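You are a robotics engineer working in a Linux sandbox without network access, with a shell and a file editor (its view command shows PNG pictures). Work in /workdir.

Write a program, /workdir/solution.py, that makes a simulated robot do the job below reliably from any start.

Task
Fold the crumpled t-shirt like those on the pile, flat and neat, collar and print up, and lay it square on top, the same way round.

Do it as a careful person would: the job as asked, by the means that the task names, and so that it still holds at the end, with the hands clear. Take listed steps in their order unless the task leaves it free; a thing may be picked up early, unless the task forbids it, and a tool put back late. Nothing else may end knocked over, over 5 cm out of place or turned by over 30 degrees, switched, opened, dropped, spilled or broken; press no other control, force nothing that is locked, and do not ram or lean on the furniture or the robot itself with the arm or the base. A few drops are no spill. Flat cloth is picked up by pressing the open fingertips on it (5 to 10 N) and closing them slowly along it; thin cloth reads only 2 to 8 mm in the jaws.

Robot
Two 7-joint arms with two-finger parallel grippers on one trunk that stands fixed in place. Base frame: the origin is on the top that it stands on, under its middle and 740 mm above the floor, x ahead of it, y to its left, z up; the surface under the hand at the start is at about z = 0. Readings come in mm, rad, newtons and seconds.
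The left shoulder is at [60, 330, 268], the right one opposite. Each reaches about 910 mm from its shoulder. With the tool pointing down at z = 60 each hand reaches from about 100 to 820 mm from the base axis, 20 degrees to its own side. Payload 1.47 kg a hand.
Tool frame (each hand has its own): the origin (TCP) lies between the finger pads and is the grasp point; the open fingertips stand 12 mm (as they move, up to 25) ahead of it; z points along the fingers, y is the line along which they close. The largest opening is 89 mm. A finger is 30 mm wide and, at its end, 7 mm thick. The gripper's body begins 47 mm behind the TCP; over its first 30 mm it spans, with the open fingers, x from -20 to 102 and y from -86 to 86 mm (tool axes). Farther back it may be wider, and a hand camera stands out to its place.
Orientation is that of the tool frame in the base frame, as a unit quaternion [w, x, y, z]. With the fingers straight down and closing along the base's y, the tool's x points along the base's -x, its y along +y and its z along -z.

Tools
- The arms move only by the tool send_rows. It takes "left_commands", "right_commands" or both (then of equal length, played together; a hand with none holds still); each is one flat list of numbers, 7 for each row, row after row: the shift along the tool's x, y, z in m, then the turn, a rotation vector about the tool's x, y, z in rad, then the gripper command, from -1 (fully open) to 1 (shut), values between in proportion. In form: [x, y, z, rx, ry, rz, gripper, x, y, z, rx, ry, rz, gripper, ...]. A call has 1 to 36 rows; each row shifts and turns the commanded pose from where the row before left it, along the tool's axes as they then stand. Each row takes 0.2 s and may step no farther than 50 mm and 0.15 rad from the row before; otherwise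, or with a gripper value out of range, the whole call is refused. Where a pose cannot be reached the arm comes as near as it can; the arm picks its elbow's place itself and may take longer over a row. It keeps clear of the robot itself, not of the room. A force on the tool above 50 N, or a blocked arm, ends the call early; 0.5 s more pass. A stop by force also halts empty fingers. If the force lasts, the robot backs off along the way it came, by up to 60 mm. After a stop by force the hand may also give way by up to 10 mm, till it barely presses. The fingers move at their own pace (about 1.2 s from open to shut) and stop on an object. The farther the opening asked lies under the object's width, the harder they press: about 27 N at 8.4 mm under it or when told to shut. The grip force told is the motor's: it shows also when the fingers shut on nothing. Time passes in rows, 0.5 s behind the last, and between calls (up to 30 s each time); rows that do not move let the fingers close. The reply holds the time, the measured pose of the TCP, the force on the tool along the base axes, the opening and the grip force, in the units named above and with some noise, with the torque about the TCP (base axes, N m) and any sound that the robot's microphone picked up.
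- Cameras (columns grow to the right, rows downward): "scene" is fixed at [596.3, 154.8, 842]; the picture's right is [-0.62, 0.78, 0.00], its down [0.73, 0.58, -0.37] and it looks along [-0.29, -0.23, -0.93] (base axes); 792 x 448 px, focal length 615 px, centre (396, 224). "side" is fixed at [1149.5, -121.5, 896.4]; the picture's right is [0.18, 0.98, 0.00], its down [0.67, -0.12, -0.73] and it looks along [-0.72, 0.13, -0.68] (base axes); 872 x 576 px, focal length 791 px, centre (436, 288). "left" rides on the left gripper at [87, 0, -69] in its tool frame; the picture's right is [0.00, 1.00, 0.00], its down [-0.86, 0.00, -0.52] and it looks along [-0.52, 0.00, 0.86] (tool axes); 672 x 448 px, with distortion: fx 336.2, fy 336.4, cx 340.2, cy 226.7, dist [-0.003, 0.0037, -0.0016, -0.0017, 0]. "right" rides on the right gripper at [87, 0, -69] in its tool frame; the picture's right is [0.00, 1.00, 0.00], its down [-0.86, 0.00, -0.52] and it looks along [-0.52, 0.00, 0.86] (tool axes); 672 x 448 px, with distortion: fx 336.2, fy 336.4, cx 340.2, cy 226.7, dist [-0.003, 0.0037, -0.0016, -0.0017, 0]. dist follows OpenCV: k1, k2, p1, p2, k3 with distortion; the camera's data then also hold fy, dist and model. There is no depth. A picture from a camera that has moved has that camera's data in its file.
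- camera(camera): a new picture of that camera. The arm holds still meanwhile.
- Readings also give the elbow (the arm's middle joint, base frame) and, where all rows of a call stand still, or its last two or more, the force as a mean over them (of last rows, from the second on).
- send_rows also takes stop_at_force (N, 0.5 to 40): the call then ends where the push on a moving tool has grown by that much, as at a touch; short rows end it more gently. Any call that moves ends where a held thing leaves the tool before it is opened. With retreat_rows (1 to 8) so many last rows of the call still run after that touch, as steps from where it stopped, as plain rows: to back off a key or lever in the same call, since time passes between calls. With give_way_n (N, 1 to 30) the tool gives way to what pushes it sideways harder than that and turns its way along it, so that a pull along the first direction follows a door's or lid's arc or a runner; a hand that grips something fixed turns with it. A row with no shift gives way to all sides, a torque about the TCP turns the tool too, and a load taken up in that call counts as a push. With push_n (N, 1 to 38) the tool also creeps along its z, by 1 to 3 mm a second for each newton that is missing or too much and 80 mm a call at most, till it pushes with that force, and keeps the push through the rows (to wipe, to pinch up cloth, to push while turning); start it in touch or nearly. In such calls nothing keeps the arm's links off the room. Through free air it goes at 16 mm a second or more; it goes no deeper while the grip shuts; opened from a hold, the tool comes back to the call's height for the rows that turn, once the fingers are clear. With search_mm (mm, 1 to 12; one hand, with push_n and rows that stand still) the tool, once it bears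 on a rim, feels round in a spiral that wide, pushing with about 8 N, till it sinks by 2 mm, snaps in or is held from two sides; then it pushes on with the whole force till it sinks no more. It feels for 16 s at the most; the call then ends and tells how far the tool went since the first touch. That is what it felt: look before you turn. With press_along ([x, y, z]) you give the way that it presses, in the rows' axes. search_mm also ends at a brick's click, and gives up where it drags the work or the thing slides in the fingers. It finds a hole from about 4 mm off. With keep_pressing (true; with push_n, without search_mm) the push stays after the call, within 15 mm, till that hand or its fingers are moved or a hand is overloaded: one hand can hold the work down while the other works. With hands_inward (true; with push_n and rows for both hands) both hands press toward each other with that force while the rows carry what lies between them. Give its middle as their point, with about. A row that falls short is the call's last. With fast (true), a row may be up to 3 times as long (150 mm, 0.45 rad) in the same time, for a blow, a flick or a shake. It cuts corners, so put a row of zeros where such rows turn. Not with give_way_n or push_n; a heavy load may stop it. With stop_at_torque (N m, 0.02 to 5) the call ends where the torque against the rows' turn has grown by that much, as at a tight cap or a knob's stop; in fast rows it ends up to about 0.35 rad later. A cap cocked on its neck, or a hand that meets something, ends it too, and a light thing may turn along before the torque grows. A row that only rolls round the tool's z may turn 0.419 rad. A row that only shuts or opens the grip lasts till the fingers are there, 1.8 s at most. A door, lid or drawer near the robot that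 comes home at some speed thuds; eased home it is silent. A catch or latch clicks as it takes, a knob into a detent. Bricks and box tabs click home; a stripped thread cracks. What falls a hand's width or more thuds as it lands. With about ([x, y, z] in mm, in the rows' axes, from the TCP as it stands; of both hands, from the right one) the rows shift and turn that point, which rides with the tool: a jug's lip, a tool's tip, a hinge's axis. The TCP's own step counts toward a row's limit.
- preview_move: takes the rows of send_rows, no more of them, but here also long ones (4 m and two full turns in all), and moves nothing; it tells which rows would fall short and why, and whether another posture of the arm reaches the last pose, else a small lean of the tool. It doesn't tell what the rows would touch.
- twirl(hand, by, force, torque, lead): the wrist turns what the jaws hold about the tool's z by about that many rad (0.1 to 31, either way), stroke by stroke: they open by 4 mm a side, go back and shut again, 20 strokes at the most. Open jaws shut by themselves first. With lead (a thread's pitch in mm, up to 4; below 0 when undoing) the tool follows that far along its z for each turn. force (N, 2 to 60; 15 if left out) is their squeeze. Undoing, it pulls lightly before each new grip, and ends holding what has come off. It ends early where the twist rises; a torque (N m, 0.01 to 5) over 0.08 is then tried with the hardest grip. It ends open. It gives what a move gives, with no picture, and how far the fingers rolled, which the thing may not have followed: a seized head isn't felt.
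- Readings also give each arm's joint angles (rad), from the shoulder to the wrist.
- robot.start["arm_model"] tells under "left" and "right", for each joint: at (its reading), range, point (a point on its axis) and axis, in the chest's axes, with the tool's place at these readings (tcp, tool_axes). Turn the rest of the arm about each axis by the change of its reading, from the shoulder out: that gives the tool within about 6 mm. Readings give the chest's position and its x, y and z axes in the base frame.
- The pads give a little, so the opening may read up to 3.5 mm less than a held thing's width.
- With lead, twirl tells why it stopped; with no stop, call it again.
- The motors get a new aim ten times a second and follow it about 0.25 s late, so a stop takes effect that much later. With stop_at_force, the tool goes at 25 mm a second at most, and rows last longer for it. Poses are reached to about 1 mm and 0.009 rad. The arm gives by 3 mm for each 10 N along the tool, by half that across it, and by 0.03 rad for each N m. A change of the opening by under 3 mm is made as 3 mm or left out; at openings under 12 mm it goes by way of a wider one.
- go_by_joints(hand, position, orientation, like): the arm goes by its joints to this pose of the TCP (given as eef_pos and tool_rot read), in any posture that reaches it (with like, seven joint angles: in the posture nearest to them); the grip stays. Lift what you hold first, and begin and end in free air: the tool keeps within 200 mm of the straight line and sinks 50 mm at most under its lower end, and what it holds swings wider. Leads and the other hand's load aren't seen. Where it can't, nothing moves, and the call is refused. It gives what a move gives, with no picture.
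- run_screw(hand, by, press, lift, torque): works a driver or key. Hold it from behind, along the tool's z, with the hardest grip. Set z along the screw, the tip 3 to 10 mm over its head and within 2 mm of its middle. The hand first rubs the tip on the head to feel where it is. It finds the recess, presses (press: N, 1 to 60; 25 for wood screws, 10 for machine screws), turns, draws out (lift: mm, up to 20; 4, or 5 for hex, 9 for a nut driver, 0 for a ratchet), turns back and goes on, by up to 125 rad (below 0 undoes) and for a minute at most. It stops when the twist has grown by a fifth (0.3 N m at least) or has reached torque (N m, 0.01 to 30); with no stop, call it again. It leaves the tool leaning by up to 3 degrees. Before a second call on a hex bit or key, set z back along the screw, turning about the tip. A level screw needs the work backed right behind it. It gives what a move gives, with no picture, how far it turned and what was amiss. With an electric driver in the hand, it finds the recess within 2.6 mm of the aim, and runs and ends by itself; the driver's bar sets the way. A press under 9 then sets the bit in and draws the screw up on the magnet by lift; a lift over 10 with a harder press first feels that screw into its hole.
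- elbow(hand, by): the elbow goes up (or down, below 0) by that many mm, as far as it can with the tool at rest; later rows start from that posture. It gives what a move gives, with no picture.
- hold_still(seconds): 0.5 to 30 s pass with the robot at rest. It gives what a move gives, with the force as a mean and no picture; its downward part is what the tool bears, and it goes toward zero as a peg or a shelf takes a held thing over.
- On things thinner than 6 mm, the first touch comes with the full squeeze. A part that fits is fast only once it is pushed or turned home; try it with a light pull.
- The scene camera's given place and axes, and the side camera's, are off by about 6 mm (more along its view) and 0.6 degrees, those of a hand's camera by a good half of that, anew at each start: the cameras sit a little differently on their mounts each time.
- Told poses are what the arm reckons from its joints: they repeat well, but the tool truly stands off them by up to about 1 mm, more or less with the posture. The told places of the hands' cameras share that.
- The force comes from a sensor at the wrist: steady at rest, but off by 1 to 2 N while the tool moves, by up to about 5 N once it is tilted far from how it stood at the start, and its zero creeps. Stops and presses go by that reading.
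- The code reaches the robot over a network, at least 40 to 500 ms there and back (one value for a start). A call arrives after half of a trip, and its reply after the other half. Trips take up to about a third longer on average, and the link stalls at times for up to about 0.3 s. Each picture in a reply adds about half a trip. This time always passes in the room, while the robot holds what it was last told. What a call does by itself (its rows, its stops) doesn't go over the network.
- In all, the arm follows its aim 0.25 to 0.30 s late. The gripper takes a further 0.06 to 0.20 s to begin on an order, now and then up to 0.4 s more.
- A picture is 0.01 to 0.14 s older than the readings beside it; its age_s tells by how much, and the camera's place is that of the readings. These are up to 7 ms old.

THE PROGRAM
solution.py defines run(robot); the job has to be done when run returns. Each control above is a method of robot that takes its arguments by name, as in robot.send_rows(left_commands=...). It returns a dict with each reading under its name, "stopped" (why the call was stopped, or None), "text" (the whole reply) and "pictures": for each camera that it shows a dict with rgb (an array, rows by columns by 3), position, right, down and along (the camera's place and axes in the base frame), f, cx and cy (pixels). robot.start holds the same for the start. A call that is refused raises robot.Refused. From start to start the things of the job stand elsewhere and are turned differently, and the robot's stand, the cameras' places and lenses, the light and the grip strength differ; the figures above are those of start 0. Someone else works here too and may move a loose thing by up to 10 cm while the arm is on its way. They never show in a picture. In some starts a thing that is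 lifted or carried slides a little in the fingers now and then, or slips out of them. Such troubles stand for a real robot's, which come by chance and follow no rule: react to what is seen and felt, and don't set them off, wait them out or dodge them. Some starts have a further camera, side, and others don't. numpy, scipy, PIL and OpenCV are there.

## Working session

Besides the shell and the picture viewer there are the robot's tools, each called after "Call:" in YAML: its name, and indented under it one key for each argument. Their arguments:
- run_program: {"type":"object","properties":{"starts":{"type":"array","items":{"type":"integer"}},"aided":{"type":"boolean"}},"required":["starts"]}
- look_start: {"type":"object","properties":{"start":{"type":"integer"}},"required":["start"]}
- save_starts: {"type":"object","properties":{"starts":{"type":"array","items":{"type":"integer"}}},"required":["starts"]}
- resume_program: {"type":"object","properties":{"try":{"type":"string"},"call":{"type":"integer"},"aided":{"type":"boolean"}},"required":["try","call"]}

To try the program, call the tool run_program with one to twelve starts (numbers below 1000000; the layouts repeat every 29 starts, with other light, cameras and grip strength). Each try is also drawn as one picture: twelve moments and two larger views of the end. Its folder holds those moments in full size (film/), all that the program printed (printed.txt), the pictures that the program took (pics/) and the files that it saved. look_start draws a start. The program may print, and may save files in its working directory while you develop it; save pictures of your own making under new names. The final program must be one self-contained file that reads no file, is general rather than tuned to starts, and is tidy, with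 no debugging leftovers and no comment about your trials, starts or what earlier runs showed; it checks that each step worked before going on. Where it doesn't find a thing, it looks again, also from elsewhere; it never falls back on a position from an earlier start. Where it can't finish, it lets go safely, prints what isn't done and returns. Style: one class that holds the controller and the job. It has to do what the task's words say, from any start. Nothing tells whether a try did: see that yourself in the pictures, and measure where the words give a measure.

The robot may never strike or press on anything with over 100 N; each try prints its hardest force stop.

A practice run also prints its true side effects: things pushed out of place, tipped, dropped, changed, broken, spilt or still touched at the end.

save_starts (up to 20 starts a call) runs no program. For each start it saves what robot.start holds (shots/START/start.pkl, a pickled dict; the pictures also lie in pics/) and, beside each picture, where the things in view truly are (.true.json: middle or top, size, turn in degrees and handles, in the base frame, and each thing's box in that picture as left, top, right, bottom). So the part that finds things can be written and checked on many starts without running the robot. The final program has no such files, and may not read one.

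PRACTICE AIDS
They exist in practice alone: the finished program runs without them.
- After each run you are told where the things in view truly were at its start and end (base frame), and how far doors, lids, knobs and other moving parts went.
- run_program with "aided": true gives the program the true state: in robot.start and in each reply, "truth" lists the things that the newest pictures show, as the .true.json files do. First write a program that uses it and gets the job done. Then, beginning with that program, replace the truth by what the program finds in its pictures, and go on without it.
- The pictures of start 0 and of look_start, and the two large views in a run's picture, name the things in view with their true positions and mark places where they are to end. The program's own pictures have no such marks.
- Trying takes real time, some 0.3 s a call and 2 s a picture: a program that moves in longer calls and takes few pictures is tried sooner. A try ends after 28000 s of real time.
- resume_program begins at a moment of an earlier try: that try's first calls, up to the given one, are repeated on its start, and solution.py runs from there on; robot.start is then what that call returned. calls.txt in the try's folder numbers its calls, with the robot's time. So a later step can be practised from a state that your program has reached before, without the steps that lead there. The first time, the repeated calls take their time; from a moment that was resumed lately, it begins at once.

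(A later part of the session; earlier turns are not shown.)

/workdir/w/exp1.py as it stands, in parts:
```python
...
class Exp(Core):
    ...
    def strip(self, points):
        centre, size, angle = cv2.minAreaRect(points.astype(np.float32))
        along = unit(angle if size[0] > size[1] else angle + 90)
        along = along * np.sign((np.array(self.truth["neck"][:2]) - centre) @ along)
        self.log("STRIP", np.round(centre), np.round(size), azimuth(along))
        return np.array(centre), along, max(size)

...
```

Call:
run_program:
  starts: [20,1,12,7,19,9,14,27,18,11,13,5]
  aided: true

```text
start 20: the program ran to its end; ended at 340 s after 124 calls; force stops 0; side effects: wj tee is still touched; picture: runs/021_start20/film.png
truly, at the start (base frame, mm): blue work t-shirt middle [248.0, -7.0, 37.0], its own corners (two of the hem, then the upper outer ends) [[326.0, -79.0, 2.0], [220.0, -26.0, 2.0], [183.0, -139.0, 1.0], [320.0, -27.0, 1.0]], the middle of its top edge [110.0, 47.0, 2.0], 14% lying open; folded blue t-shirt middle [418.0, 270.0, 29.0], turned 51.0 degrees; folded blue t-shirt middle [416.0, 274.0, 9.0], turned 48.0 degrees
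truly, at the end (base frame, mm): blue work t-shirt middle [295.0, -54.0, 462.0], its own corners (two of the hem, then the upper outer ends) [[365.0, 128.0, 476.0], [372.0, 111.0, 446.0], [375.0, -132.0, 476.0], [209.0, -179.0, 426.0]], the middle of its top edge [274.0, -218.0, 548.0], 15% lying open
variant {}
Starting over: the hem doesn't lie flat
Traceback (most recent call last):
  File "solution.py", line 1221, in run
    MAIN(x)
    ~~~~^^^
  File "solution.py", line 1232, in <lambda>
    MAIN = lambda x: x.work()
                     ~~~~~~^^
  File "solution.py", line 1059, in work
    step()
    ~~~~^^
  File "solution.py", line 1191, in method
    result = getattr(ShirtFolder, name)(self, *a, **k)
  File "solution.py", line 862, in lay_out
    span = self.spread()
  File "solution.py", line 763, in spread
    return self.stretch(730, 3.0)
           ~~~~~~~~~~~~^^^^^^^^^^
  File "solution.py", line 1180, in method
    result = getattr(super(Dev, self), name)(*a, **k)
  File "solution.py", line 405, in stretch
    self.carry([(middle, angle, limit, self.tip("left")[2], 0j)], step=25, stop_at_force=pull, slack=80)
    ~~~~~~~~~~^^^^^^^^^^^^^^^^^^^^^^^^^^^^^^^^^^^^^^^^^^^^^^^^^^^^^^^^^^^^^^^^^^^^^^^^^^^^^^^^^^^^^^^^^^
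  File "solution.py", line 1170, in carry
    super().carry(ways, **k)
    ~~~~~~~~~~~~~^^^^^^^^^^^
  File "solution.py", line 335, in carry
    self.move(paths, **options)
    ~~~~~~~~~^^^^^^^^^^^^^^^^^^
  File "solution.py", line 1160, in move
    super().move(paths, *a, **k)
    ~~~~~~~~~~~~^^^^^^^^^^^^^^^^
  File "solution.py", line 252, in move
    reply = self.call("send_rows", **{h + "_commands": self.rows(h, t) for h, t in part.items()}, **options)
  File "solution.py", line 1099, in call
    if self.now["clock"] > P.get("limit", 1e9): raise TimeoutError("dev limit")
                                                ^^^^^^^^^^^^^^^^^^^^^^^^^^^^^^^
TimeoutError: dev limit

clock 340.0 stage lay_out

start 1: the program ran to its end; ended at 335 s after 124 calls; force stops 0; side effects: wj tee is still touched; picture: runs/021_start1/film.png
truly, at the start (base frame, mm): blue work t-shirt middle [224.0, 40.0, 37.0], its own corners (two of the hem, then the upper outer ends) [[330.0, 25.0, 2.0], [212.0, 8.0, 2.0], [245.0, -105.0, 1.0], [294.0, 64.0, 1.0]], the middle of its top edge [79.0, 6.0, 2.0], 14% lying open; folded blue t-shirt middle [477.0, 400.0, 29.0], turned 38.0 degrees; folded blue t-shirt middle [483.0, 410.0, 9.0], turned 35.0 degrees
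truly, at the end (base frame, mm): blue work t-shirt middle [345.0, -42.0, 33.0], its own corners (two of the hem, then the upper outer ends) [[524.0, 224.0, 42.0], [478.0, 103.0, 30.0], [305.0, -165.0, 1.0], [446.0, -69.0, -9.0]], the middle of its top edge [215.0, -157.0, 116.0], 26% lying open
variant {}
Starting over: the arms would meet
While getting clear: the arms would meet
Starting over: the arms would meet
Starting over: a hand fell short of its goal
Traceback (most recent call last):
  File "solution.py", line 1221, in run
    MAIN(x)
    ~~~~^^^
  File "solution.py", line 1232, in <lambda>
    MAIN = lambda x: x.work()
                     ~~~~~~^^
  File "solution.py", line 1059, in work
    step()
    ~~~~^^
  File "solution.py", line 825, in open_out
    if not any(self.take_below(free) for free in (other(holder), holder) * 3):
           ~~~^^^^^^^^^^^^^^^^^^^^^^^^^^^^^^^^^^^^^^^^^^^^^^^^^^^^^^^^^^^^^^^
  File "solution.py", line 825, in <genexpr>
    if not any(self.take_below(free) for free in (other(holder), holder) * 3):
               ~~~~~~~~~~~~~~~^^^^^^
  File "solution.py", line 1191, in method
    result = getattr(ShirtFolder, name)(self, *a, **k)
  File "solution.py", line 805, in take_below
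    self.look(tip, [free], 400)
    ~~~~~~~~~^^^^^^^^^^^^^^^^^^
  File "solution.py", line 462, in look
    self.view(hands)
    ~~~~~~~~~^^^^^^^
  File "solution.py", line 1121, in view
    super().view(hands)
    ~~~~~~~~~~~~^^^^^^^
  File "solution.py", line 444, in view
    self.views = [self.study(h, self.call("camera", camera=h)["pictures"][h]) for h in hands]
                                ~~~~~~~~~^^^^^^^^^^^^^^^^^^^^
  File "solution.py", line 1099, in call
    if self.now["clock"] > P.get("limit", 1e9): raise TimeoutError("dev limit")
                                                ^^^^^^^^^^^^^^^^^^^^^^^^^^^^^^^
TimeoutError: dev limit

clock 335.3 stage take_below

start 12: the program ran to its end; ended at 274 s after 108 calls; force stops 0; side effects: none; picture: runs/021_start12/film.png
truly, at the start (base frame, mm): blue work t-shirt middle [372.0, 159.0, 37.0], its own corners (two of the hem, then the upper outer ends) [[445.0, 80.0, 2.0], [343.0, 141.0, 2.0], [297.0, 32.0, 1.0], [442.0, 133.0, 1.0]], the middle of its top edge [238.0, 223.0, 2.0], 14% lying open; folded blue t-shirt middle [559.0, 485.0, 29.0], turned 61.0 degrees; folded blue t-shirt middle [560.0, 492.0, 9.0], turned 58.0 degrees
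truly, at the end (base frame, mm): blue work t-shirt middle [577.0, 489.0, 52.0], its own corners (two of the hem, then the upper outer ends) [[444.0, 523.0, 41.0], [476.0, 572.0, 41.0], [501.0, 472.0, 40.0], [550.0, 541.0, 49.0]], the middle of its top edge [407.0, 568.0, 41.0], 29% lying open
variant {}
The print lies 11 mm along and -1 mm across from the pile's, turned by 0 degrees; the cloth reaches 12 mm past the pile's edges.
clock 274.0 stage return_pile

start 7: the program ran to its end; ended at 339 s after 135 calls; force stops 0; side effects: wj tee is still touched; picture: runs/021_start7/film.png
truly, at the start (base frame, mm): blue work t-shirt middle [309.0, 87.0, 37.0], its own corners (two of the hem, then the upper outer ends) [[385.0, 13.0, 2.0], [281.0, 69.0, 2.0], [240.0, -42.0, 1.0], [380.0, 66.0, 1.0]], the middle of its top edge [172.0, 145.0, 2.0], 14% lying open; folded blue t-shirt middle [573.0, 356.0, 29.0], turned 49.0 degrees; folded blue t-shirt middle [573.0, 362.0, 9.0], turned 46.0 degrees
truly, at the end (base frame, mm): blue work t-shirt middle [256.0, -88.0, 661.0], its own corners (two of the hem, then the upper outer ends) [[305.0, -1.0, 474.0], [272.0, -76.0, 747.0], [173.0, -129.0, 427.0], [228.0, -30.0, 743.0]], the middle of its top edge [229.0, -19.0, 565.0], 9% lying open
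variant {}
Starting over: the hem doesn't come to hang straight
Starting over: the arms would meet
Traceback (most recent call last):
  File "solution.py", line 1221, in run
    MAIN(x)
    ~~~~^^^
  File "solution.py", line 1232, in <lambda>
    MAIN = lambda x: x.work()
                     ~~~~~~^^
  File "solution.py", line 1059, in work
    step()
    ~~~~^^
  File "solution.py", line 824, in open_out
    self.take_lowest(holder)
    ~~~~~~~~~~~~~~~~^^^^^^^^
  File "solution.py", line 1191, in method
    result = getattr(ShirtFolder, name)(self, *a, **k)
  File "solution.py", line 754, in take_lowest
    self.move({holder: way[1:]}, slack=60)
    ~~~~~~~~~^^^^^^^^^^^^^^^^^^^^^^^^^^^^^
  File "solution.py", line 1160, in move
    super().move(paths, *a, **k)
    ~~~~~~~~~~~~^^^^^^^^^^^^^^^^
  File "solution.py", line 252, in move
    reply = self.call("send_rows", **{h + "_commands": self.rows(h, t) for h, t in part.items()}, **options)
  File "solution.py", line 1099, in call
    if self.now["clock"] > P.get("limit", 1e9): raise TimeoutError("dev limit")
                                                ^^^^^^^^^^^^^^^^^^^^^^^^^^^^^^^
TimeoutError: dev limit

clock 338.8 stage take_lowest

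start 19: the program ran to its end; ended at 336 s after 118 calls; force stops 0; side effects: wj tee is still touched; picture: runs/021_start19/film.png
truly, at the start (base frame, mm): blue work t-shirt middle [268.0, -35.0, 37.0], its own corners (two of the hem, then the upper outer ends) [[371.0, -64.0, 2.0], [252.0, -65.0, 2.0], [269.0, -182.0, 1.0], [341.0, -21.0, 1.0]], the middle of its top edge [120.0, -50.0, 2.0], 15% lying open; folded blue t-shirt middle [452.0, 274.0, 29.0], turned 47.0 degrees; folded blue t-shirt middle [453.0, 282.0, 9.0], turned 45.0 degrees
truly, at the end (base frame, mm): blue work t-shirt middle [347.0, 46.0, 41.0], its own corners (two of the hem, then the upper outer ends) [[110.0, -108.0, 122.0], [231.0, -224.0, 6.0], [556.0, 123.0, 36.0], [395.0, 159.0, 87.0]], the middle of its top edge [332.0, 199.0, 36.0], 30% lying open; folded blue t-shirt middle [458.0, 284.0, 29.0], turned 49.0 degrees; folded blue t-shirt middle [455.0, 286.0, 9.0], turned 46.0 degrees
variant {}
Starting over: the hem doesn't come to hang straight
Traceback (most recent call last):
  File "solution.py", line 1221, in run
    MAIN(x)
    ~~~~^^^
  File "solution.py", line 1232, in <lambda>
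    MAIN = lambda x: x.work()
                     ~~~~~~^^
  File "solution.py", line 1059, in work
    step()
    ~~~~^^
  File "solution.py", line 825, in open_out
    if not any(self.take_below(free) for free in (other(holder), holder) * 3):
           ~~~^^^^^^^^^^^^^^^^^^^^^^^^^^^^^^^^^^^^^^^^^^^^^^^^^^^^^^^^^^^^^^^
  File "solution.py", line 825, in <genexpr>
    if not any(self.take_below(free) for free in (other(holder), holder) * 3):
               ~~~~~~~~~~~~~~~^^^^^^
  File "solution.py", line 1191, in method
    result = getattr(ShirtFolder, name)(self, *a, **k)
  File "solution.py", line 805, in take_below
    self.look(tip, [free], 400)
    ~~~~~~~~~^^^^^^^^^^^^^^^^^^
  File "solution.py", line 457, in look
    self.move({h: [states[h][k]] for h in hands}, rest=1, slack=200)
    ~~~~~~~~~^^^^^^^^^^^^^^^^^^^^^^^^^^^^^^^^^^^^^^^^^^^^^^^^^^^^^^^
  File "solution.py", line 1160, in move
    super().move(paths, *a, **k)
    ~~~~~~~~~~~~^^^^^^^^^^^^^^^^
  File "solution.py", line 252, in move
    reply = self.call("send_rows", **{h + "_commands": self.rows(h, t) for h, t in part.items()}, **options)
  File "solution.py", line 1099, in call
    if self.now["clock"] > P.get("limit", 1e9): raise TimeoutError("dev limit")
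                                                ^^^^^^^^^^^^^^^^^^^^^^^^^^^^^^^
TimeoutError: dev limit

clock 336.4 stage take_below

start 9: the program ran to its end; ended at 322 s after 114 calls; force stops 0; side effects: none; picture: runs/021_start9/film.png
truly, at the start (base frame, mm): blue work t-shirt middle [482.0, 129.0, 37.0], its own corners (two of the hem, then the upper outer ends) [[556.0, 52.0, 2.0], [453.0, 111.0, 2.0], [409.0, 2.0, 1.0], [552.0, 104.0, 1.0]], the middle of its top edge [348.0, 192.0, 2.0], 14% lying open
truly, at the end (base frame, mm): blue work t-shirt middle [770.0, 358.0, 51.0], its own corners (two of the hem, then the upper outer ends) [[622.0, 397.0, 41.0], [677.0, 442.0, 41.0], [698.0, 350.0, 40.0], [757.0, 411.0, 48.0]], the middle of its top edge [605.0, 446.0, 41.0], 29% lying open
variant {}
The print lies 4 mm along and -4 mm across from the pile's, turned by 1 degrees; the cloth reaches 16 mm past the pile's edges.
clock 321.6 stage return_pile

start 14: the program ran to its end; ended at 337 s after 126 calls; force stops 0; side effects: none; picture: runs/021_start14/film.png
truly, at the start (base frame, mm): blue work t-shirt middle [474.0, -108.0, 37.0], its own corners (two of the hem, then the upper outer ends) [[559.0, -172.0, 2.0], [448.0, -130.0, 2.0], [423.0, -245.0, 1.0], [547.0, -121.0, 1.0]], the middle of its top edge [331.0, -68.0, 2.0], 14% lying open; folded blue t-shirt middle [665.0, 308.0, 29.0], turned 44.0 degrees; folded blue t-shirt middle [668.0, 319.0, 9.0], turned 42.0 degrees
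truly, at the end (base frame, mm): blue work t-shirt middle [335.0, -170.0, 7.0], its own corners (two of the hem, then the upper outer ends) [[437.0, 90.0, 4.0], [521.0, -357.0, 0.0], [391.0, -478.0, -33.0], [346.0, 105.0, 1.0]], the middle of its top edge [512.0, -144.0, 5.0], 51% lying open; folded blue t-shirt middle [665.0, 308.0, 29.0], turned 44.0 degrees
variant {}
Starting over: the arms would meet
Starting over: the arms would meet
Traceback (most recent call last):
  File "solution.py", line 1221, in run
    MAIN(x)
    ~~~~^^^
  File "solution.py", line 1232, in <lambda>
    MAIN = lambda x: x.work()
                     ~~~~~~^^
  File "solution.py", line 1059, in work
    step()
    ~~~~^^
  File "solution.py", line 1191, in method
    result = getattr(ShirtFolder, name)(self, *a, **k)
  File "solution.py", line 953, in draw_pile
    self.look(world(self.pile, PILE_MIDDLE), ["left"])
    ~~~~~~~~~^^^^^^^^^^^^^^^^^^^^^^^^^^^^^^^^^^^^^^^^^
  File "solution.py", line 462, in look
    self.view(hands)
    ~~~~~~~~~^^^^^^^
  File "solution.py", line 1121, in view
    super().view(hands)
    ~~~~~~~~~~~~^^^^^^^
  File "solution.py", line 444, in view
    self.views = [self.study(h, self.call("camera", camera=h)["pictures"][h]) for h in hands]
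                                ~~~~~~~~~^^^^^^^^^^^^^^^^^^^^
  File "solution.py", line 1099, in call
    if self.now["clock"] > P.get("limit", 1e9): raise TimeoutError("dev limit")
                                                ^^^^^^^^^^^^^^^^^^^^^^^^^^^^^^^
TimeoutError: dev limit

clock 336.8 stage draw_pile

start 27: the program ran to its end; ended at 336 s after 146 calls; force stops 0; side effects: wj tee is still touched; picture: runs/021_start27/film.png
truly, at the start (base frame, mm): blue work t-shirt middle [550.0, 91.0, 37.0], its own corners (two of the hem, then the upper outer ends) [[626.0, 16.0, 2.0], [522.0, 72.0, 2.0], [481.0, -39.0, 1.0], [621.0, 69.0, 1.0]], the middle of its top edge [413.0, 149.0, 2.0], 14% lying open
truly, at the end (base frame, mm): blue work t-shirt middle [380.0, 19.0, 414.0], its own corners (two of the hem, then the upper outer ends) [[382.0, 219.0, 69.0], [414.0, -229.0, 139.0], [346.0, -286.0, 545.0], [332.0, 356.0, 564.0]], the middle of its top edge [342.0, 30.0, 434.0], 15% lying open
variant {}
Starting over: the hem doesn't lie flat
Traceback (most recent call last):
  File "solution.py", line 1221, in run
    MAIN(x)
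    ~~~~^^^
  File "solution.py", line 1232, in <lambda>
    MAIN = lambda x: x.work()
                     ~~~~~~^^
  File "solution.py", line 1059, in work
    step()
    ~~~~^^
  File "solution.py", line 825, in open_out
    if not any(self.take_below(free) for free in (other(holder), holder) * 3):
           ~~~^^^^^^^^^^^^^^^^^^^^^^^^^^^^^^^^^^^^^^^^^^^^^^^^^^^^^^^^^^^^^^^
  File "solution.py", line 825, in <genexpr>
    if not any(self.take_below(free) for free in (other(holder), holder) * 3):
               ~~~~~~~~~~~~~~~^^^^^^
  File "solution.py", line 1191, in method
    result = getattr(ShirtFolder, name)(self, *a, **k)
  File "solution.py", line 800, in take_below
    self.drape(frame, holds, -1, path, span - 12)
    ~~~~~~~~~~^^^^^^^^^^^^^^^^^^^^^^^^^^^^^^^^^^^
  File "solution.py", line 673, in drape
    self.carry([(here + (ways[0][0] - here) * 0.25, facing + (angle - facing) * 0.25, span, path[0][1], 0j), ways[0]], rest=2, slack=60)
    ~~~~~~~~~~^^^^^^^^^^^^^^^^^^^^^^^^^^^^^^^^^^^^^^^^^^^^^^^^^^^^^^^^^^^^^^^^^^^^^^^^^^^^^^^^^^^^^^^^^^^^^^^^^^^^^^^^^^^^^^^^^^^^^^^^^^
  File "solution.py", line 1170, in carry
    super().carry(ways, **k)
    ~~~~~~~~~~~~~^^^^^^^^^^^
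  File "solution.py", line 335, in carry
    self.move(paths, **options)
    ~~~~~~~~~^^^^^^^^^^^^^^^^^^
  File "solution.py", line 1160, in move
    super().move(paths, *a, **k)
    ~~~~~~~~~~~~^^^^^^^^^^^^^^^^
  File "solution.py", line 252, in move
    reply = self.call("send_rows", **{h + "_commands": self.rows(h, t) for h, t in part.items()}, **options)
  File "solution.py", line 1099, in call
    if self.now["clock"] > P.get("limit", 1e9): raise TimeoutError("dev limit")
                                                ^^^^^^^^^^^^^^^^^^^^^^^^^^^^^^^
TimeoutError: dev limit

clock 335.9 stage take_below

start 18: the program ran to its end; ended at 338 s after 129 calls; force stops 0; side effects: wj tee is still touched; picture: runs/021_start18/film.png
truly, at the start (base frame, mm): blue work t-shirt middle [178.0, -164.0, 37.0], its own corners (two of the hem, then the upper outer ends) [[207.0, -267.0, 2.0], [144.0, -166.0, 2.0], [54.0, -242.0, 1.0], [229.0, -219.0, 1.0]], the middle of its top edge [89.0, -46.0, 2.0], 14% lying open; folded blue t-shirt middle [638.0, -212.0, 29.0], turned 9.0 degrees; folded blue t-shirt middle [636.0, -207.0, 9.0], turned 7.0 degrees
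truly, at the end (base frame, mm): blue work t-shirt middle [305.0, 119.0, 13.0], its own corners (two of the hem, then the upper outer ends) [[185.0, 362.0, 2.0], [127.0, -59.0, 26.0], [451.0, -123.0, 3.0], [363.0, 270.0, 1.0]], the middle of its top edge [536.0, 105.0, 6.0], 47% lying open; folded blue t-shirt middle [641.0, -212.0, 29.0], turned 8.0 degrees
variant {}
Starting over: the cloth left the right hand
Starting over: the shirt doesn't lie flat
Traceback (most recent call last):
  File "solution.py", line 1221, in run
    MAIN(x)
    ~~~~^^^
  File "solution.py", line 1232, in <lambda>
    MAIN = lambda x: x.work()
                     ~~~~~~^^
  File "solution.py", line 1059, in work
    step()
    ~~~~^^
  File "solution.py", line 824, in open_out
    self.take_lowest(holder)
    ~~~~~~~~~~~~~~~~^^^^^^^^
  File "solution.py", line 1191, in method
    result = getattr(ShirtFolder, name)(self, *a, **k)
  File "solution.py", line 752, in take_lowest
    self.move({free: [self.waiting(free)],
    ~~~~~~~~~^^^^^^^^^^^^^^^^^^^^^^^^^^^^^
  File "solution.py", line 1160, in move
    super().move(paths, *a, **k)
    ~~~~~~~~~~~~^^^^^^^^^^^^^^^^
  File "solution.py", line 252, in move
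    reply = self.call("send_rows", **{h + "_commands": self.rows(h, t) for h, t in part.items()}, **options)
  File "solution.py", line 1099, in call
    if self.now["clock"] > P.get("limit", 1e9): raise TimeoutError("dev limit")
                                                ^^^^^^^^^^^^^^^^^^^^^^^^^^^^^^^
TimeoutError: dev limit

clock 337.8 stage take_lowest

start 11: the program ran to its end; ended at 337 s after 145 calls; force stops 0; side effects: wj tee is still touched; picture: runs/021_start11/film.png
truly, at the start (base frame, mm): blue work t-shirt middle [490.0, 159.0, 37.0], its own corners (two of the hem, then the upper outer ends) [[579.0, 100.0, 2.0], [466.0, 135.0, 2.0], [448.0, 19.0, 1.0], [564.0, 151.0, 1.0]], the middle of its top edge [345.0, 189.0, 2.0], 14% lying open; folded blue t-shirt middle [678.0, 441.0, 29.0], turned 53.0 degrees; folded blue t-shirt middle [674.0, 444.0, 9.0], turned 50.0 degrees
truly, at the end (base frame, mm): blue work t-shirt middle [468.0, 26.0, 192.0], its own corners (two of the hem, then the upper outer ends) [[497.0, 311.0, 293.0], [357.0, 182.0, 2.0], [451.0, -229.0, 277.0], [511.0, 34.0, 30.0]], the middle of its top edge [462.0, -234.0, 258.0], 18% lying open; folded blue t-shirt middle [678.0, 441.0, 29.0], turned 53.0 degrees; folded blue t-shirt middle [674.0, 444.0, 9.0], turned 50.0 degrees
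variant {}
Starting over: the hem doesn't lie flat
Starting over: the shirt doesn't come to lie with its print up
Traceback (most recent call last):
  File "solution.py", line 1221, in run
    MAIN(x)
    ~~~~^^^
  File "solution.py", line 1232, in <lambda>
    MAIN = lambda x: x.work()
                     ~~~~~~^^
  File "solution.py", line 1059, in work
    step()
    ~~~~^^
  File "solution.py", line 825, in open_out
    if not any(self.take_below(free) for free in (other(holder), holder) * 3):
           ~~~^^^^^^^^^^^^^^^^^^^^^^^^^^^^^^^^^^^^^^^^^^^^^^^^^^^^^^^^^^^^^^^
  File "solution.py", line 825, in <genexpr>
    if not any(self.take_below(free) for free in (other(holder), holder) * 3):
               ~~~~~~~~~~~~~~~^^^^^^
  File "solution.py", line 1191, in method
    result = getattr(ShirtFolder, name)(self, *a, **k)
  File "solution.py", line 802, in take_below
    self.move({h: [self.nook(h, world(frame, 0.5 * place - 245), 120, None if h == free else tip)]
    ~~~~~~~~~^^^^^^^^^^^^^^^^^^^^^^^^^^^^^^^^^^^^^^^^^^^^^^^^^^^^^^^^^^^^^^^^^^^^^^^^^^^^^^^^^^^^^
  File "solution.py", line 1160, in move
    super().move(paths, *a, **k)
    ~~~~~~~~~~~~^^^^^^^^^^^^^^^^
  File "solution.py", line 252, in move
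    reply = self.call("send_rows", **{h + "_commands": self.rows(h, t) for h, t in part.items()}, **options)
  File "solution.py", line 1099, in call
    if self.now["clock"] > P.get("limit", 1e9): raise TimeoutError("dev limit")
                                                ^^^^^^^^^^^^^^^^^^^^^^^^^^^^^^^
TimeoutError: dev limit

clock 337.1 stage take_below

start 13: the program ran to its end; ended at 336 s after 128 calls; force stops 0; side effects: none; picture: runs/021_start13/film.png
truly, at the start (base frame, mm): blue work t-shirt middle [485.0, 84.0, 37.0], its own corners (two of the hem, then the upper outer ends) [[562.0, 159.0, 2.0], [503.0, 56.0, 2.0], [613.0, 13.0, 1.0], [509.0, 155.0, 1.0]], the middle of its top edge [424.0, -51.0, 2.0], 14% lying open; folded blue t-shirt middle [416.0, 470.0, 29.0], turned 78.0 degrees; folded blue t-shirt middle [414.0, 477.0, 9.0], turned 76.0 degrees
truly, at the end (base frame, mm): blue work t-shirt middle [367.0, 6.0, 9.0], its own corners (two of the hem, then the upper outer ends) [[219.0, 171.0, 7.0], [202.0, -172.0, 21.0], [552.0, -206.0, 10.0], [487.0, 267.0, 22.0]], the middle of its top edge [637.0, -1.0, 2.0], 65% lying open
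variant {'left_first': 1}
Starting over: a hand fell short of its goal
Traceback (most recent call last):
  File "solution.py", line 1221, in run
    MAIN(x)
    ~~~~^^^
  File "solution.py", line 1232, in <lambda>
    MAIN = lambda x: x.work()
                     ~~~~~~^^
  File "solution.py", line 1059, in work
    step()
    ~~~~^^
  File "solution.py", line 1191, in method
    result = getattr(ShirtFolder, name)(self, *a, **k)
  File "solution.py", line 889, in halve
    frame = self.find_shirt(6)
  File "solution.py", line 880, in find_shirt
    self.look(world(self.shirt, 20) + aside)
    ~~~~~~~~~^^^^^^^^^^^^^^^^^^^^^^^^^^^^^^^
  File "solution.py", line 462, in look
    self.view(hands)
    ~~~~~~~~~^^^^^^^
  File "solution.py", line 1121, in view
    super().view(hands)
    ~~~~~~~~~~~~^^^^^^^
  File "solution.py", line 444, in view
    self.views = [self.study(h, self.call("camera", camera=h)["pictures"][h]) for h in hands]
                                ~~~~~~~~~^^^^^^^^^^^^^^^^^^^^
  File "solution.py", line 1099, in call
    if self.now["clock"] > P.get("limit", 1e9): raise TimeoutError("dev limit")
                                                ^^^^^^^^^^^^^^^^^^^^^^^^^^^^^^^
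TimeoutError: dev limit

clock 335.7 stage halve

start 5: the program ran to its end; ended at 336 s after 149 calls; force stops 0; side effects: wj tee is still touched; picture: runs/021_start5/film.png
truly, at the start (base frame, mm): blue work t-shirt middle [479.0, -3.0, 37.0], its own corners (two of the hem, then the upper outer ends) [[580.0, -39.0, 2.0], [462.0, -31.0, 2.0], [471.0, -149.0, 1.0], [553.0, 7.0, 1.0]], the middle of its top edge [331.0, -6.0, 2.0], 15% lying open; folded blue t-shirt middle [603.0, 247.0, 29.0], turned 42.0 degrees
truly, at the end (base frame, mm): blue work t-shirt middle [448.0, 56.0, 125.0], its own corners (two of the hem, then the upper outer ends) [[501.0, -296.0, 275.0], [333.0, -228.0, 2.0], [324.0, 268.0, 14.0], [441.0, 147.0, 62.0]], the middle of its top edge [474.0, 179.0, 178.0], 26% lying open; folded blue t-shirt middle [611.0, 252.0, 29.0], turned 40.0 degrees; folded blue t-shirt middle [616.0, 264.0, 9.0], turned 37.0 degrees
variant {'left_first': 1}
Starting over: the hem doesn't lie flat
Traceback (most recent call last):
  File "solution.py", line 1221, in run
    MAIN(x)
    ~~~~^^^
  File "solution.py", line 1232, in <lambda>
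    MAIN = lambda x: x.work()
                     ~~~~~~^^
  File "solution.py", line 1059, in work
    step()
    ~~~~^^
  File "solution.py", line 825, in open_out
    if not any(self.take_below(free) for free in (other(holder), holder) * 3):
           ~~~^^^^^^^^^^^^^^^^^^^^^^^^^^^^^^^^^^^^^^^^^^^^^^^^^^^^^^^^^^^^^^^
  File "solution.py", line 825, in <genexpr>
    if not any(self.take_below(free) for free in (other(holder), holder) * 3):
               ~~~~~~~~~~~~~~~^^^^^^
  File "solution.py", line 1191, in method
    result = getattr(ShirtFolder, name)(self, *a, **k)
  File "solution.py", line 802, in take_below
    self.move({h: [self.nook(h, world(frame, 0.5 * place - 245), 120, None if h == free else tip)]
    ~~~~~~~~~^^^^^^^^^^^^^^^^^^^^^^^^^^^^^^^^^^^^^^^^^^^^^^^^^^^^^^^^^^^^^^^^^^^^^^^^^^^^^^^^^^^^^
  File "solution.py", line 1160, in move
    super().move(paths, *a, **k)
    ~~~~~~~~~~~~^^^^^^^^^^^^^^^^
  File "solution.py", line 252, in move
    reply = self.call("send_rows", **{h + "_commands": self.rows(h, t) for h, t in part.items()}, **options)
  File "solution.py", line 1099, in call
    if self.now["clock"] > P.get("limit", 1e9): raise TimeoutError("dev limit")
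                                                ^^^^^^^^^^^^^^^^^^^^^^^^^^^^^^^
TimeoutError: dev limit

clock 335.7 stage take_below
```

```bash
cd /workdir; for s in 20 1 12 7 19 9 14 27 18 11 13 5; do echo "--- $s"; grep -E "=====|FAILED|STRETCH|BORDER|HEM_CORNERS|FLAT_HEM" runs/021_start$s/log.txt | python3 -c "
import sys,re
out=''
for l in sys.stdin:
    h=l.split(' w=')[0]
    if '=====' in l: out+='\n  '+h+' '+l.split()[-1]
    elif 'STRETCH' in l: out+=' span '+l.split()[-1]
    elif 'HEM_CORNERS' in l: out+=' C'+l.split('HEM_CORNERS')[1].strip().replace(' ','')
    elif 'BORDER' in l: out+=' B'+l.split('BORDER')[1].strip().replace(' ','')
    elif 'FLAT_HEM' in l: out+=' no' if 'None' in l else ' FLAT'
    else: out+=' '+l[l.index('FAILED'):].strip()[:60]
print(out[1:])"; done
```

```text
--- 20
  [0] t=0 survey
  [4] t=7 take_lobe
  [10] t=28 take_lowest
  [16] t=52 take_below span 717.8 C[(-124,327),(-12,-5)] B[56.1,'2.3deg',25.9] no
  [28] t=86 take_below span 573.7 C[(6,259),(82,-114)] B[94.3,'2.5deg',9.7] FLAT C[(6,256),(57,-175)] B[111.9,'4.7deg',15.2] no FAILED the hem doesn't lie flat
  [44] t=117 recover
  [47] t=124 return_pile
  [51] t=127 take_lobe
  [57] t=146 take_lowest
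  [66] t=171 take_below span 492.2 C[(-94,44),(-113,-201)] B[88.3,'0.6deg',45.8] no
  [78] t=203 take_below span 466.7 C[(-148,24),(-106,-131)] B[52.7,'-10.4deg',38.5] no
  [93] t=242 take_below span 328.2 C[(26,104),(47,-164)] B[87.1,'-8.3deg',64.4] no
  [105] t=278 take_below span 481.8 C[(-63,73),(-152,-303)] B[77.0,'0.9deg',7.8] FLAT C[(-72,73),(-156,-299)] B[84.0,'1.0deg',6.9] FLAT
  [123] t=333 lay_out
--- 1
  [0] t=0 survey
  [4] t=8 take_lobe
  [10] t=26 take_lowest
  [16] t=49 take_below span 716.4 C[(33,336),(-69,-225)] B[41.6,'11.9deg',24.0] no
  [31] t=91 take_below FAILED the arms would meet
  [32] t=91 recover
  [34] t=99 return_pile
  [35] t=99 take_lowest
  [44] t=128 take_below span 455.3 C[(-84,82),(-80,-183)] B[65.4,'11.2deg',34.6] no
  [56] t=164 take_below FAILED the arms would meet
  [57] t=164 recover
  [60] t=174 return_pile
  [61] t=174 take_lowest
  [70] t=203 take_below span 462.9 C[(-145,117),(-130,-137)] B[73.1,'2.5deg',33.6] no
  [82] t=232 take_below span 444.0 C[(83,383),(-142,-54)] B[104.9,'-11.7deg',27.0] no FAILED a hand fell short of its goal
  [102] t=270 recover
  [105] t=277 return_pile
  [106] t=277 take_lowest
  [115] t=308 take_below span 625.9
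--- 12
  [0] t=0 survey
  [4] t=8 take_lobe
  [10] t=24 take_lowest
  [16] t=48 take_below span 714.9 C[(6,369),(-48,-162)] B[22.3,'8.2deg',20.3] no
  [28] t=79 take_below span 629.9 C[(-10,201),(-7,-237)] B[83.9,'-0.2deg',1.4] FLAT C[(-13,198),(-13,-238)] B[85.3,'0.6deg',1.8] FLAT
  [46] t=128 lay_out span 415.9
  [56] t=150 halve span 496.7
  [68] t=185 draw_pile
  [78] t=205 tuck B[147.5,'-1.8deg',1.1] span 300.0
  [91] t=242 inspect
  [95] t=249 return_pile
--- 7
  [0] t=0 survey
  [4] t=7 take_lobe
  [10] t=25 take_lowest
  [16] t=45 take_below span 713.1 C[(-9,352),(-59,-154)] B[26.6,'4.0deg',25.6] no
  [28] t=75 take_below span 635.0 C[(8,210),(8,-240)] B[98.3,'2.0deg',5.5] no
  [40] t=105 take_below span 567.0 C[(27,393),(-17,-143)] B[54.3,'11.6deg',63.5] no
  [52] t=133 take_below span 605.2 C[(-31,113),(-92,-201)] B[86.7,'-1.3deg',10.0] no
  [64] t=164 take_below span 614.3 C[(13,400),(-25,-229)] B[103.3,'10.5deg',45.5] no
  [79] t=200 take_below span 528.8 C[(-25,191),(-122,-195)] B[120.9,'-14.8deg',35.6] no
  [91] t=233 recover
  [95] t=243 return_pile
  [96] t=243 take_lowest
  [102] t=262 take_below span 576.5 C[(-95,237),(-118,-207)] B[43.7,'-2.2deg',23.7] no
  [114] t=289 take_below span 687.2 C[(18,354),(-98,-153)] B[36.7,'2.4deg',19.1] no
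  [129] t=325 take_below FAILED the arms would meet
  [130] t=325 recover
  [133] t=333 return_pile
  [134] t=333 take_lowest
--- 19
  [0] t=0 survey
  [4] t=8 take_lobe
  [10] t=24 take_lowest
  [16] t=45 take_below span 613.1 C[(-348,-127),(-256,-278)] B[56.3,'-13.8deg',43.0] no
  [28] t=76 take_below span 612.9 C[(-231,227),(-218,160)] B[69.6,'0.5deg',11.1] no
  [40] t=110 take_below span 532.2 C[(-159,113),(-202,-175)] B[76.3,'0.7deg',5.2] no
  [52] t=145 take_below span 388.4 C[(37,232),(107,-126)] B[76.1,'0.5deg',0.9] no
  [64] t=182 take_below span 624.2 C[(-338,-138),(-238,-278)] B[32.6,'-5.5deg',49.2] no
  [76] t=216 take_below span 619.8 C[(-78,127),(-59,47)] B[55.4,'9.8deg',41.6] no
  [88] t=250 recover
  [91] t=258 return_pile
  [92] t=258 take_lowest
  [98] t=279 take_below span 538.9 C[(-187,107),(-133,-187)] B[76.3,'0.9deg',7.5] no
  [110] t=313 take_below span 524.7
--- 9
  [0] t=0 survey
  [4] t=8 take_lobe
  [10] t=25 take_lowest
  [16] t=47 take_below span 707.3 C[(-87,172),(-27,-142)] B[76.6,'2.5deg',5.4] no
  [28] t=85 take_below span 628.0 C[(-20,213),(-6,-232)] B[85.6,'-0.9deg',1.8] FLAT C[(-20,210),(-6,-232)] B[87.4,'-0.8deg',2.3] FLAT
  [45] t=140 lay_out span 421.5
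  [55] t=166 halve span 474.4
  [67] t=201 draw_pile
  [84] t=243 tuck B[141.5,'-2.2deg',5.0] span 291.4
  [97] t=285 inspect
  [101] t=293 return_pile
--- 14
  [0] t=0 survey
  [4] t=7 take_lobe
  [10] t=24 take_lowest
  [16] t=45 take_below span 552.0 C[(-75,93),(-123,-321)] B[63.4,'-2.7deg',9.6] no
  [28] t=76 take_below FAILED the arms would meet
  [29] t=76 recover
  [32] t=84 return_pile
  [33] t=84 take_lowest
  [39] t=104 take_below span 660.5 C[(-168,192),(-147,-105)] B[96.6,'-0.2deg',40.6] no
  [51] t=138 take_below span 541.1 C[(33,204),(-117,-297)] B[118.6,'-8.9deg',11.0] no
  [63] t=170 take_below FAILED the arms would meet
  [64] t=170 recover
  [67] t=178 return_pile
  [68] t=178 take_lowest
  [74] t=202 take_below span 602.1 C[(-201,207),(-168,-171)] B[112.3,'1.2deg',51.1] no
  [86] t=232 take_below span 479.2 C[(50,299),(123,-147)] B[81.9,'0.2deg',5.2] FLAT C[(49,296),(125,-135)] B[79.4,'0.0deg',5.4] FLAT
  [103] t=277 lay_out span 418.3
  [113] t=299 halve span 508.2
  [125] t=333 draw_pile
--- 27
  [0] t=0 survey
  [4] t=7 take_lobe
  [10] t=21 take_lowest
  [16] t=40 take_below span 623.5 C[(-105,302),(-165,-222)] B[76.6,'1.7deg',5.9] no
  [31] t=73 take_below span 381.3 C[(-50,250),(-28,16)] B[65.6,'-4.2deg',55.5] no
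  [46] t=105 take_below span 389.1 C[(-207,172),(-49,-139)] B[54.7,'7.0deg',39.7] no
  [58] t=132 take_below span 534.3 C[(94,76),(-5,-139)] B[73.3,'7.3deg',53.0] no
  [70] t=164 take_below span 669.2 C[(-2,237),(-21,-212)] B[86.3,'2.0deg',5.5] FLAT C[(-76,316),(-18,-209)] B[123.7,'-5.1deg',3.3] no FAILED the hem doesn't lie flat
  [86] t=192 recover
  [89] t=198 return_pile
  [93] t=200 take_lobe
  [99] t=214 take_lowest
  [105] t=238 take_below span 567.7 C[(-119,289),(-98,-238)] B[138.6,'-8.3deg',6.8] no
  [120] t=269 take_below span 463.4 C[(56,152),(-86,-269)] B[42.9,'-1.3deg',39.8] no
  [132] t=298 take_below span 666.3 C[(-171,214),(-103,-121)] B[89.1,'0.0deg',7.0] no
  [144] t=326 take_below span 614.4
--- 18
  [0] t=0 survey
  [4] t=7 take_lobe
  [10] t=31 take_lowest
  [16] t=58 take_below FAILED the cloth left the right hand
  [19] t=67 recover
  [22] t=73 return_pile
  [23] t=73 take_lowest
  [29] t=92 take_below span 729.1 C[(-195,262),(-223,-309)] B[110.1,'12.7deg',101.6] no
  [44] t=126 take_below span 474.8 C[(53,179),(104,-240)] B[57.1,'2.5deg',32.5] no
  [56] t=157 take_below span 475.1 C[(101,196),(-101,-210)] B[61.1,'1.5deg',31.7] no
  [68] t=189 take_below span 513.7 C[(-78,215),(-21,-204)] B[88.9,'-1.2deg',4.1] FLAT C[(-78,215),(-22,-201)] B[90.3,'-0.9deg',4.7] FLAT
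  [85] t=234 lay_out span 419.8
  [92] t=249 change_hands C[(17,191),(27,-177)] span 419.4
  [112] t=306 halve FAILED the shirt doesn't lie flat
  [116] t=309 recover
  [119] t=316 return_pile
  [123] t=318 take_lobe
  [129] t=338 take_lowest
--- 11
  [0] t=0 survey
  [4] t=7 take_lobe
  [10] t=21 take_lowest
  [16] t=40 take_below span 714.6 C[(-111,259),(-8,-129)] B[72.6,'4.9deg',6.1] FLAT C[(-41,299),(-14,-132)] B[35.6,'14.4deg',9.0] no FAILED the hem doesn't lie flat
  [32] t=66 recover
  [35] t=72 return_pile
  [39] t=74 take_lobe
  [45] t=85 take_lowest
  [51] t=105 take_below span 545.2 C[(-32,410),(6,-210)] B[91.7,'3.3deg',10.1] no
  [63] t=131 take_below span 608.2 C[(-133,219),(17,-77)] B[85.1,'2.0deg',9.5] no
  [75] t=161 take_below span 585.4 C[(-62,375),(18,-125)] B[80.6,'16.8deg',22.0] no
  [87] t=190 take_below span 561.4 C[(8,193),(41,-244)] B[87.3,'-1.8deg',5.1] FLAT C[(8,193),(37,-232)] B[86.9,'-1.2deg',5.1] FLAT
  [105] t=236 lay_out span 416.2
  [112] t=251 change_hands C[(1,201),(25,-223)] span 391.1 FAILED the shirt doesn't come to lie with its print up
  [130] t=298 recover
  [133] t=305 return_pile
  [134] t=305 take_lowest
  [140] t=325 take_below span 612.4
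--- 13
  [0] t=0 survey
  [7] t=12 take_lobe
  [13] t=28 take_lowest
  [19] t=49 take_below span 711.6 C[(-56,130),(-113,-190)] B[83.6,'-1.0deg',8.4] no
  [31] t=80 take_below span 631.9 C[(0,222),(-21,-228)] B[82.1,'0.4deg',1.2] FLAT C[(0,219),(-24,-228)] B[87.4,'0.7deg',1.4] FLAT
  [48] t=126 lay_out span 429.8
  [55] t=140 change_hands FAILED a hand fell short of its goal FAILED a hand fell short of its goal
  [61] t=156 recover
  [64] t=164 return_pile
  [65] t=164 take_lowest
  [71] t=190 take_below span 719.0 C[(-143,188),(-73,-120)] B[76.1,'-1.7deg',12.2] no
  [88] t=230 take_below span 509.6 C[(-63,232),(65,-199)] B[128.6,'7.8deg',20.6] no
  [100] t=262 take_below span 573.6 C[(32,264),(21,-187)] B[92.0,'1.3deg',3.7] FLAT C[(36,256),(22,-184)] B[93.1,'1.7deg',3.6] FLAT
  [117] t=310 lay_out span 407.1
  [127] t=333 halve
--- 5
  [0] t=0 survey
  [4] t=7 take_lobe
  [10] t=20 take_lowest
  [19] t=45 take_below span 455.5 C[(-229,169),(-124,-54)] B[52.1,'1.7deg',55.5] no
  [31] t=73 take_below span 351.4 C[(-60,266),(-65,-142)] B[98.9,'3.5deg',29.1] no
  [43] t=101 take_below span 403.1 C[(-120,100),(-5,-216)] B[100.3,'6.9deg',23.7] no
  [55] t=132 take_below span 527.8 C[(-48,262),(-91,-186)] B[93.4,'5.0deg',6.5] FLAT C[(-11,314),(-91,-186)] B[78.0,'8.5deg',4.1] no FAILED the hem doesn't lie flat
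  [71] t=158 recover
  [74] t=165 return_pile
  [78] t=168 take_lobe
  [84] t=182 take_lowest
  [93] t=210 take_below span 469.1 C[(-89,108),(-63,-173)] B[80.7,'-0.4deg',17.6] no
  [105] t=238 take_below span 410.8 C[(-195,179),(-39,-208)] B[120.9,'25.8deg',12.5] no
  [117] t=265 take_below span 622.7 C[(-125,284),(-65,-223)] B[56.9,'1.4deg',13.6] no
  [132] t=298 take_below span 441.4 C[(86,238),(65,-191)] B[110.0,'-2.7deg',16.1] no
  [144] t=325 take_below span 522.2
```

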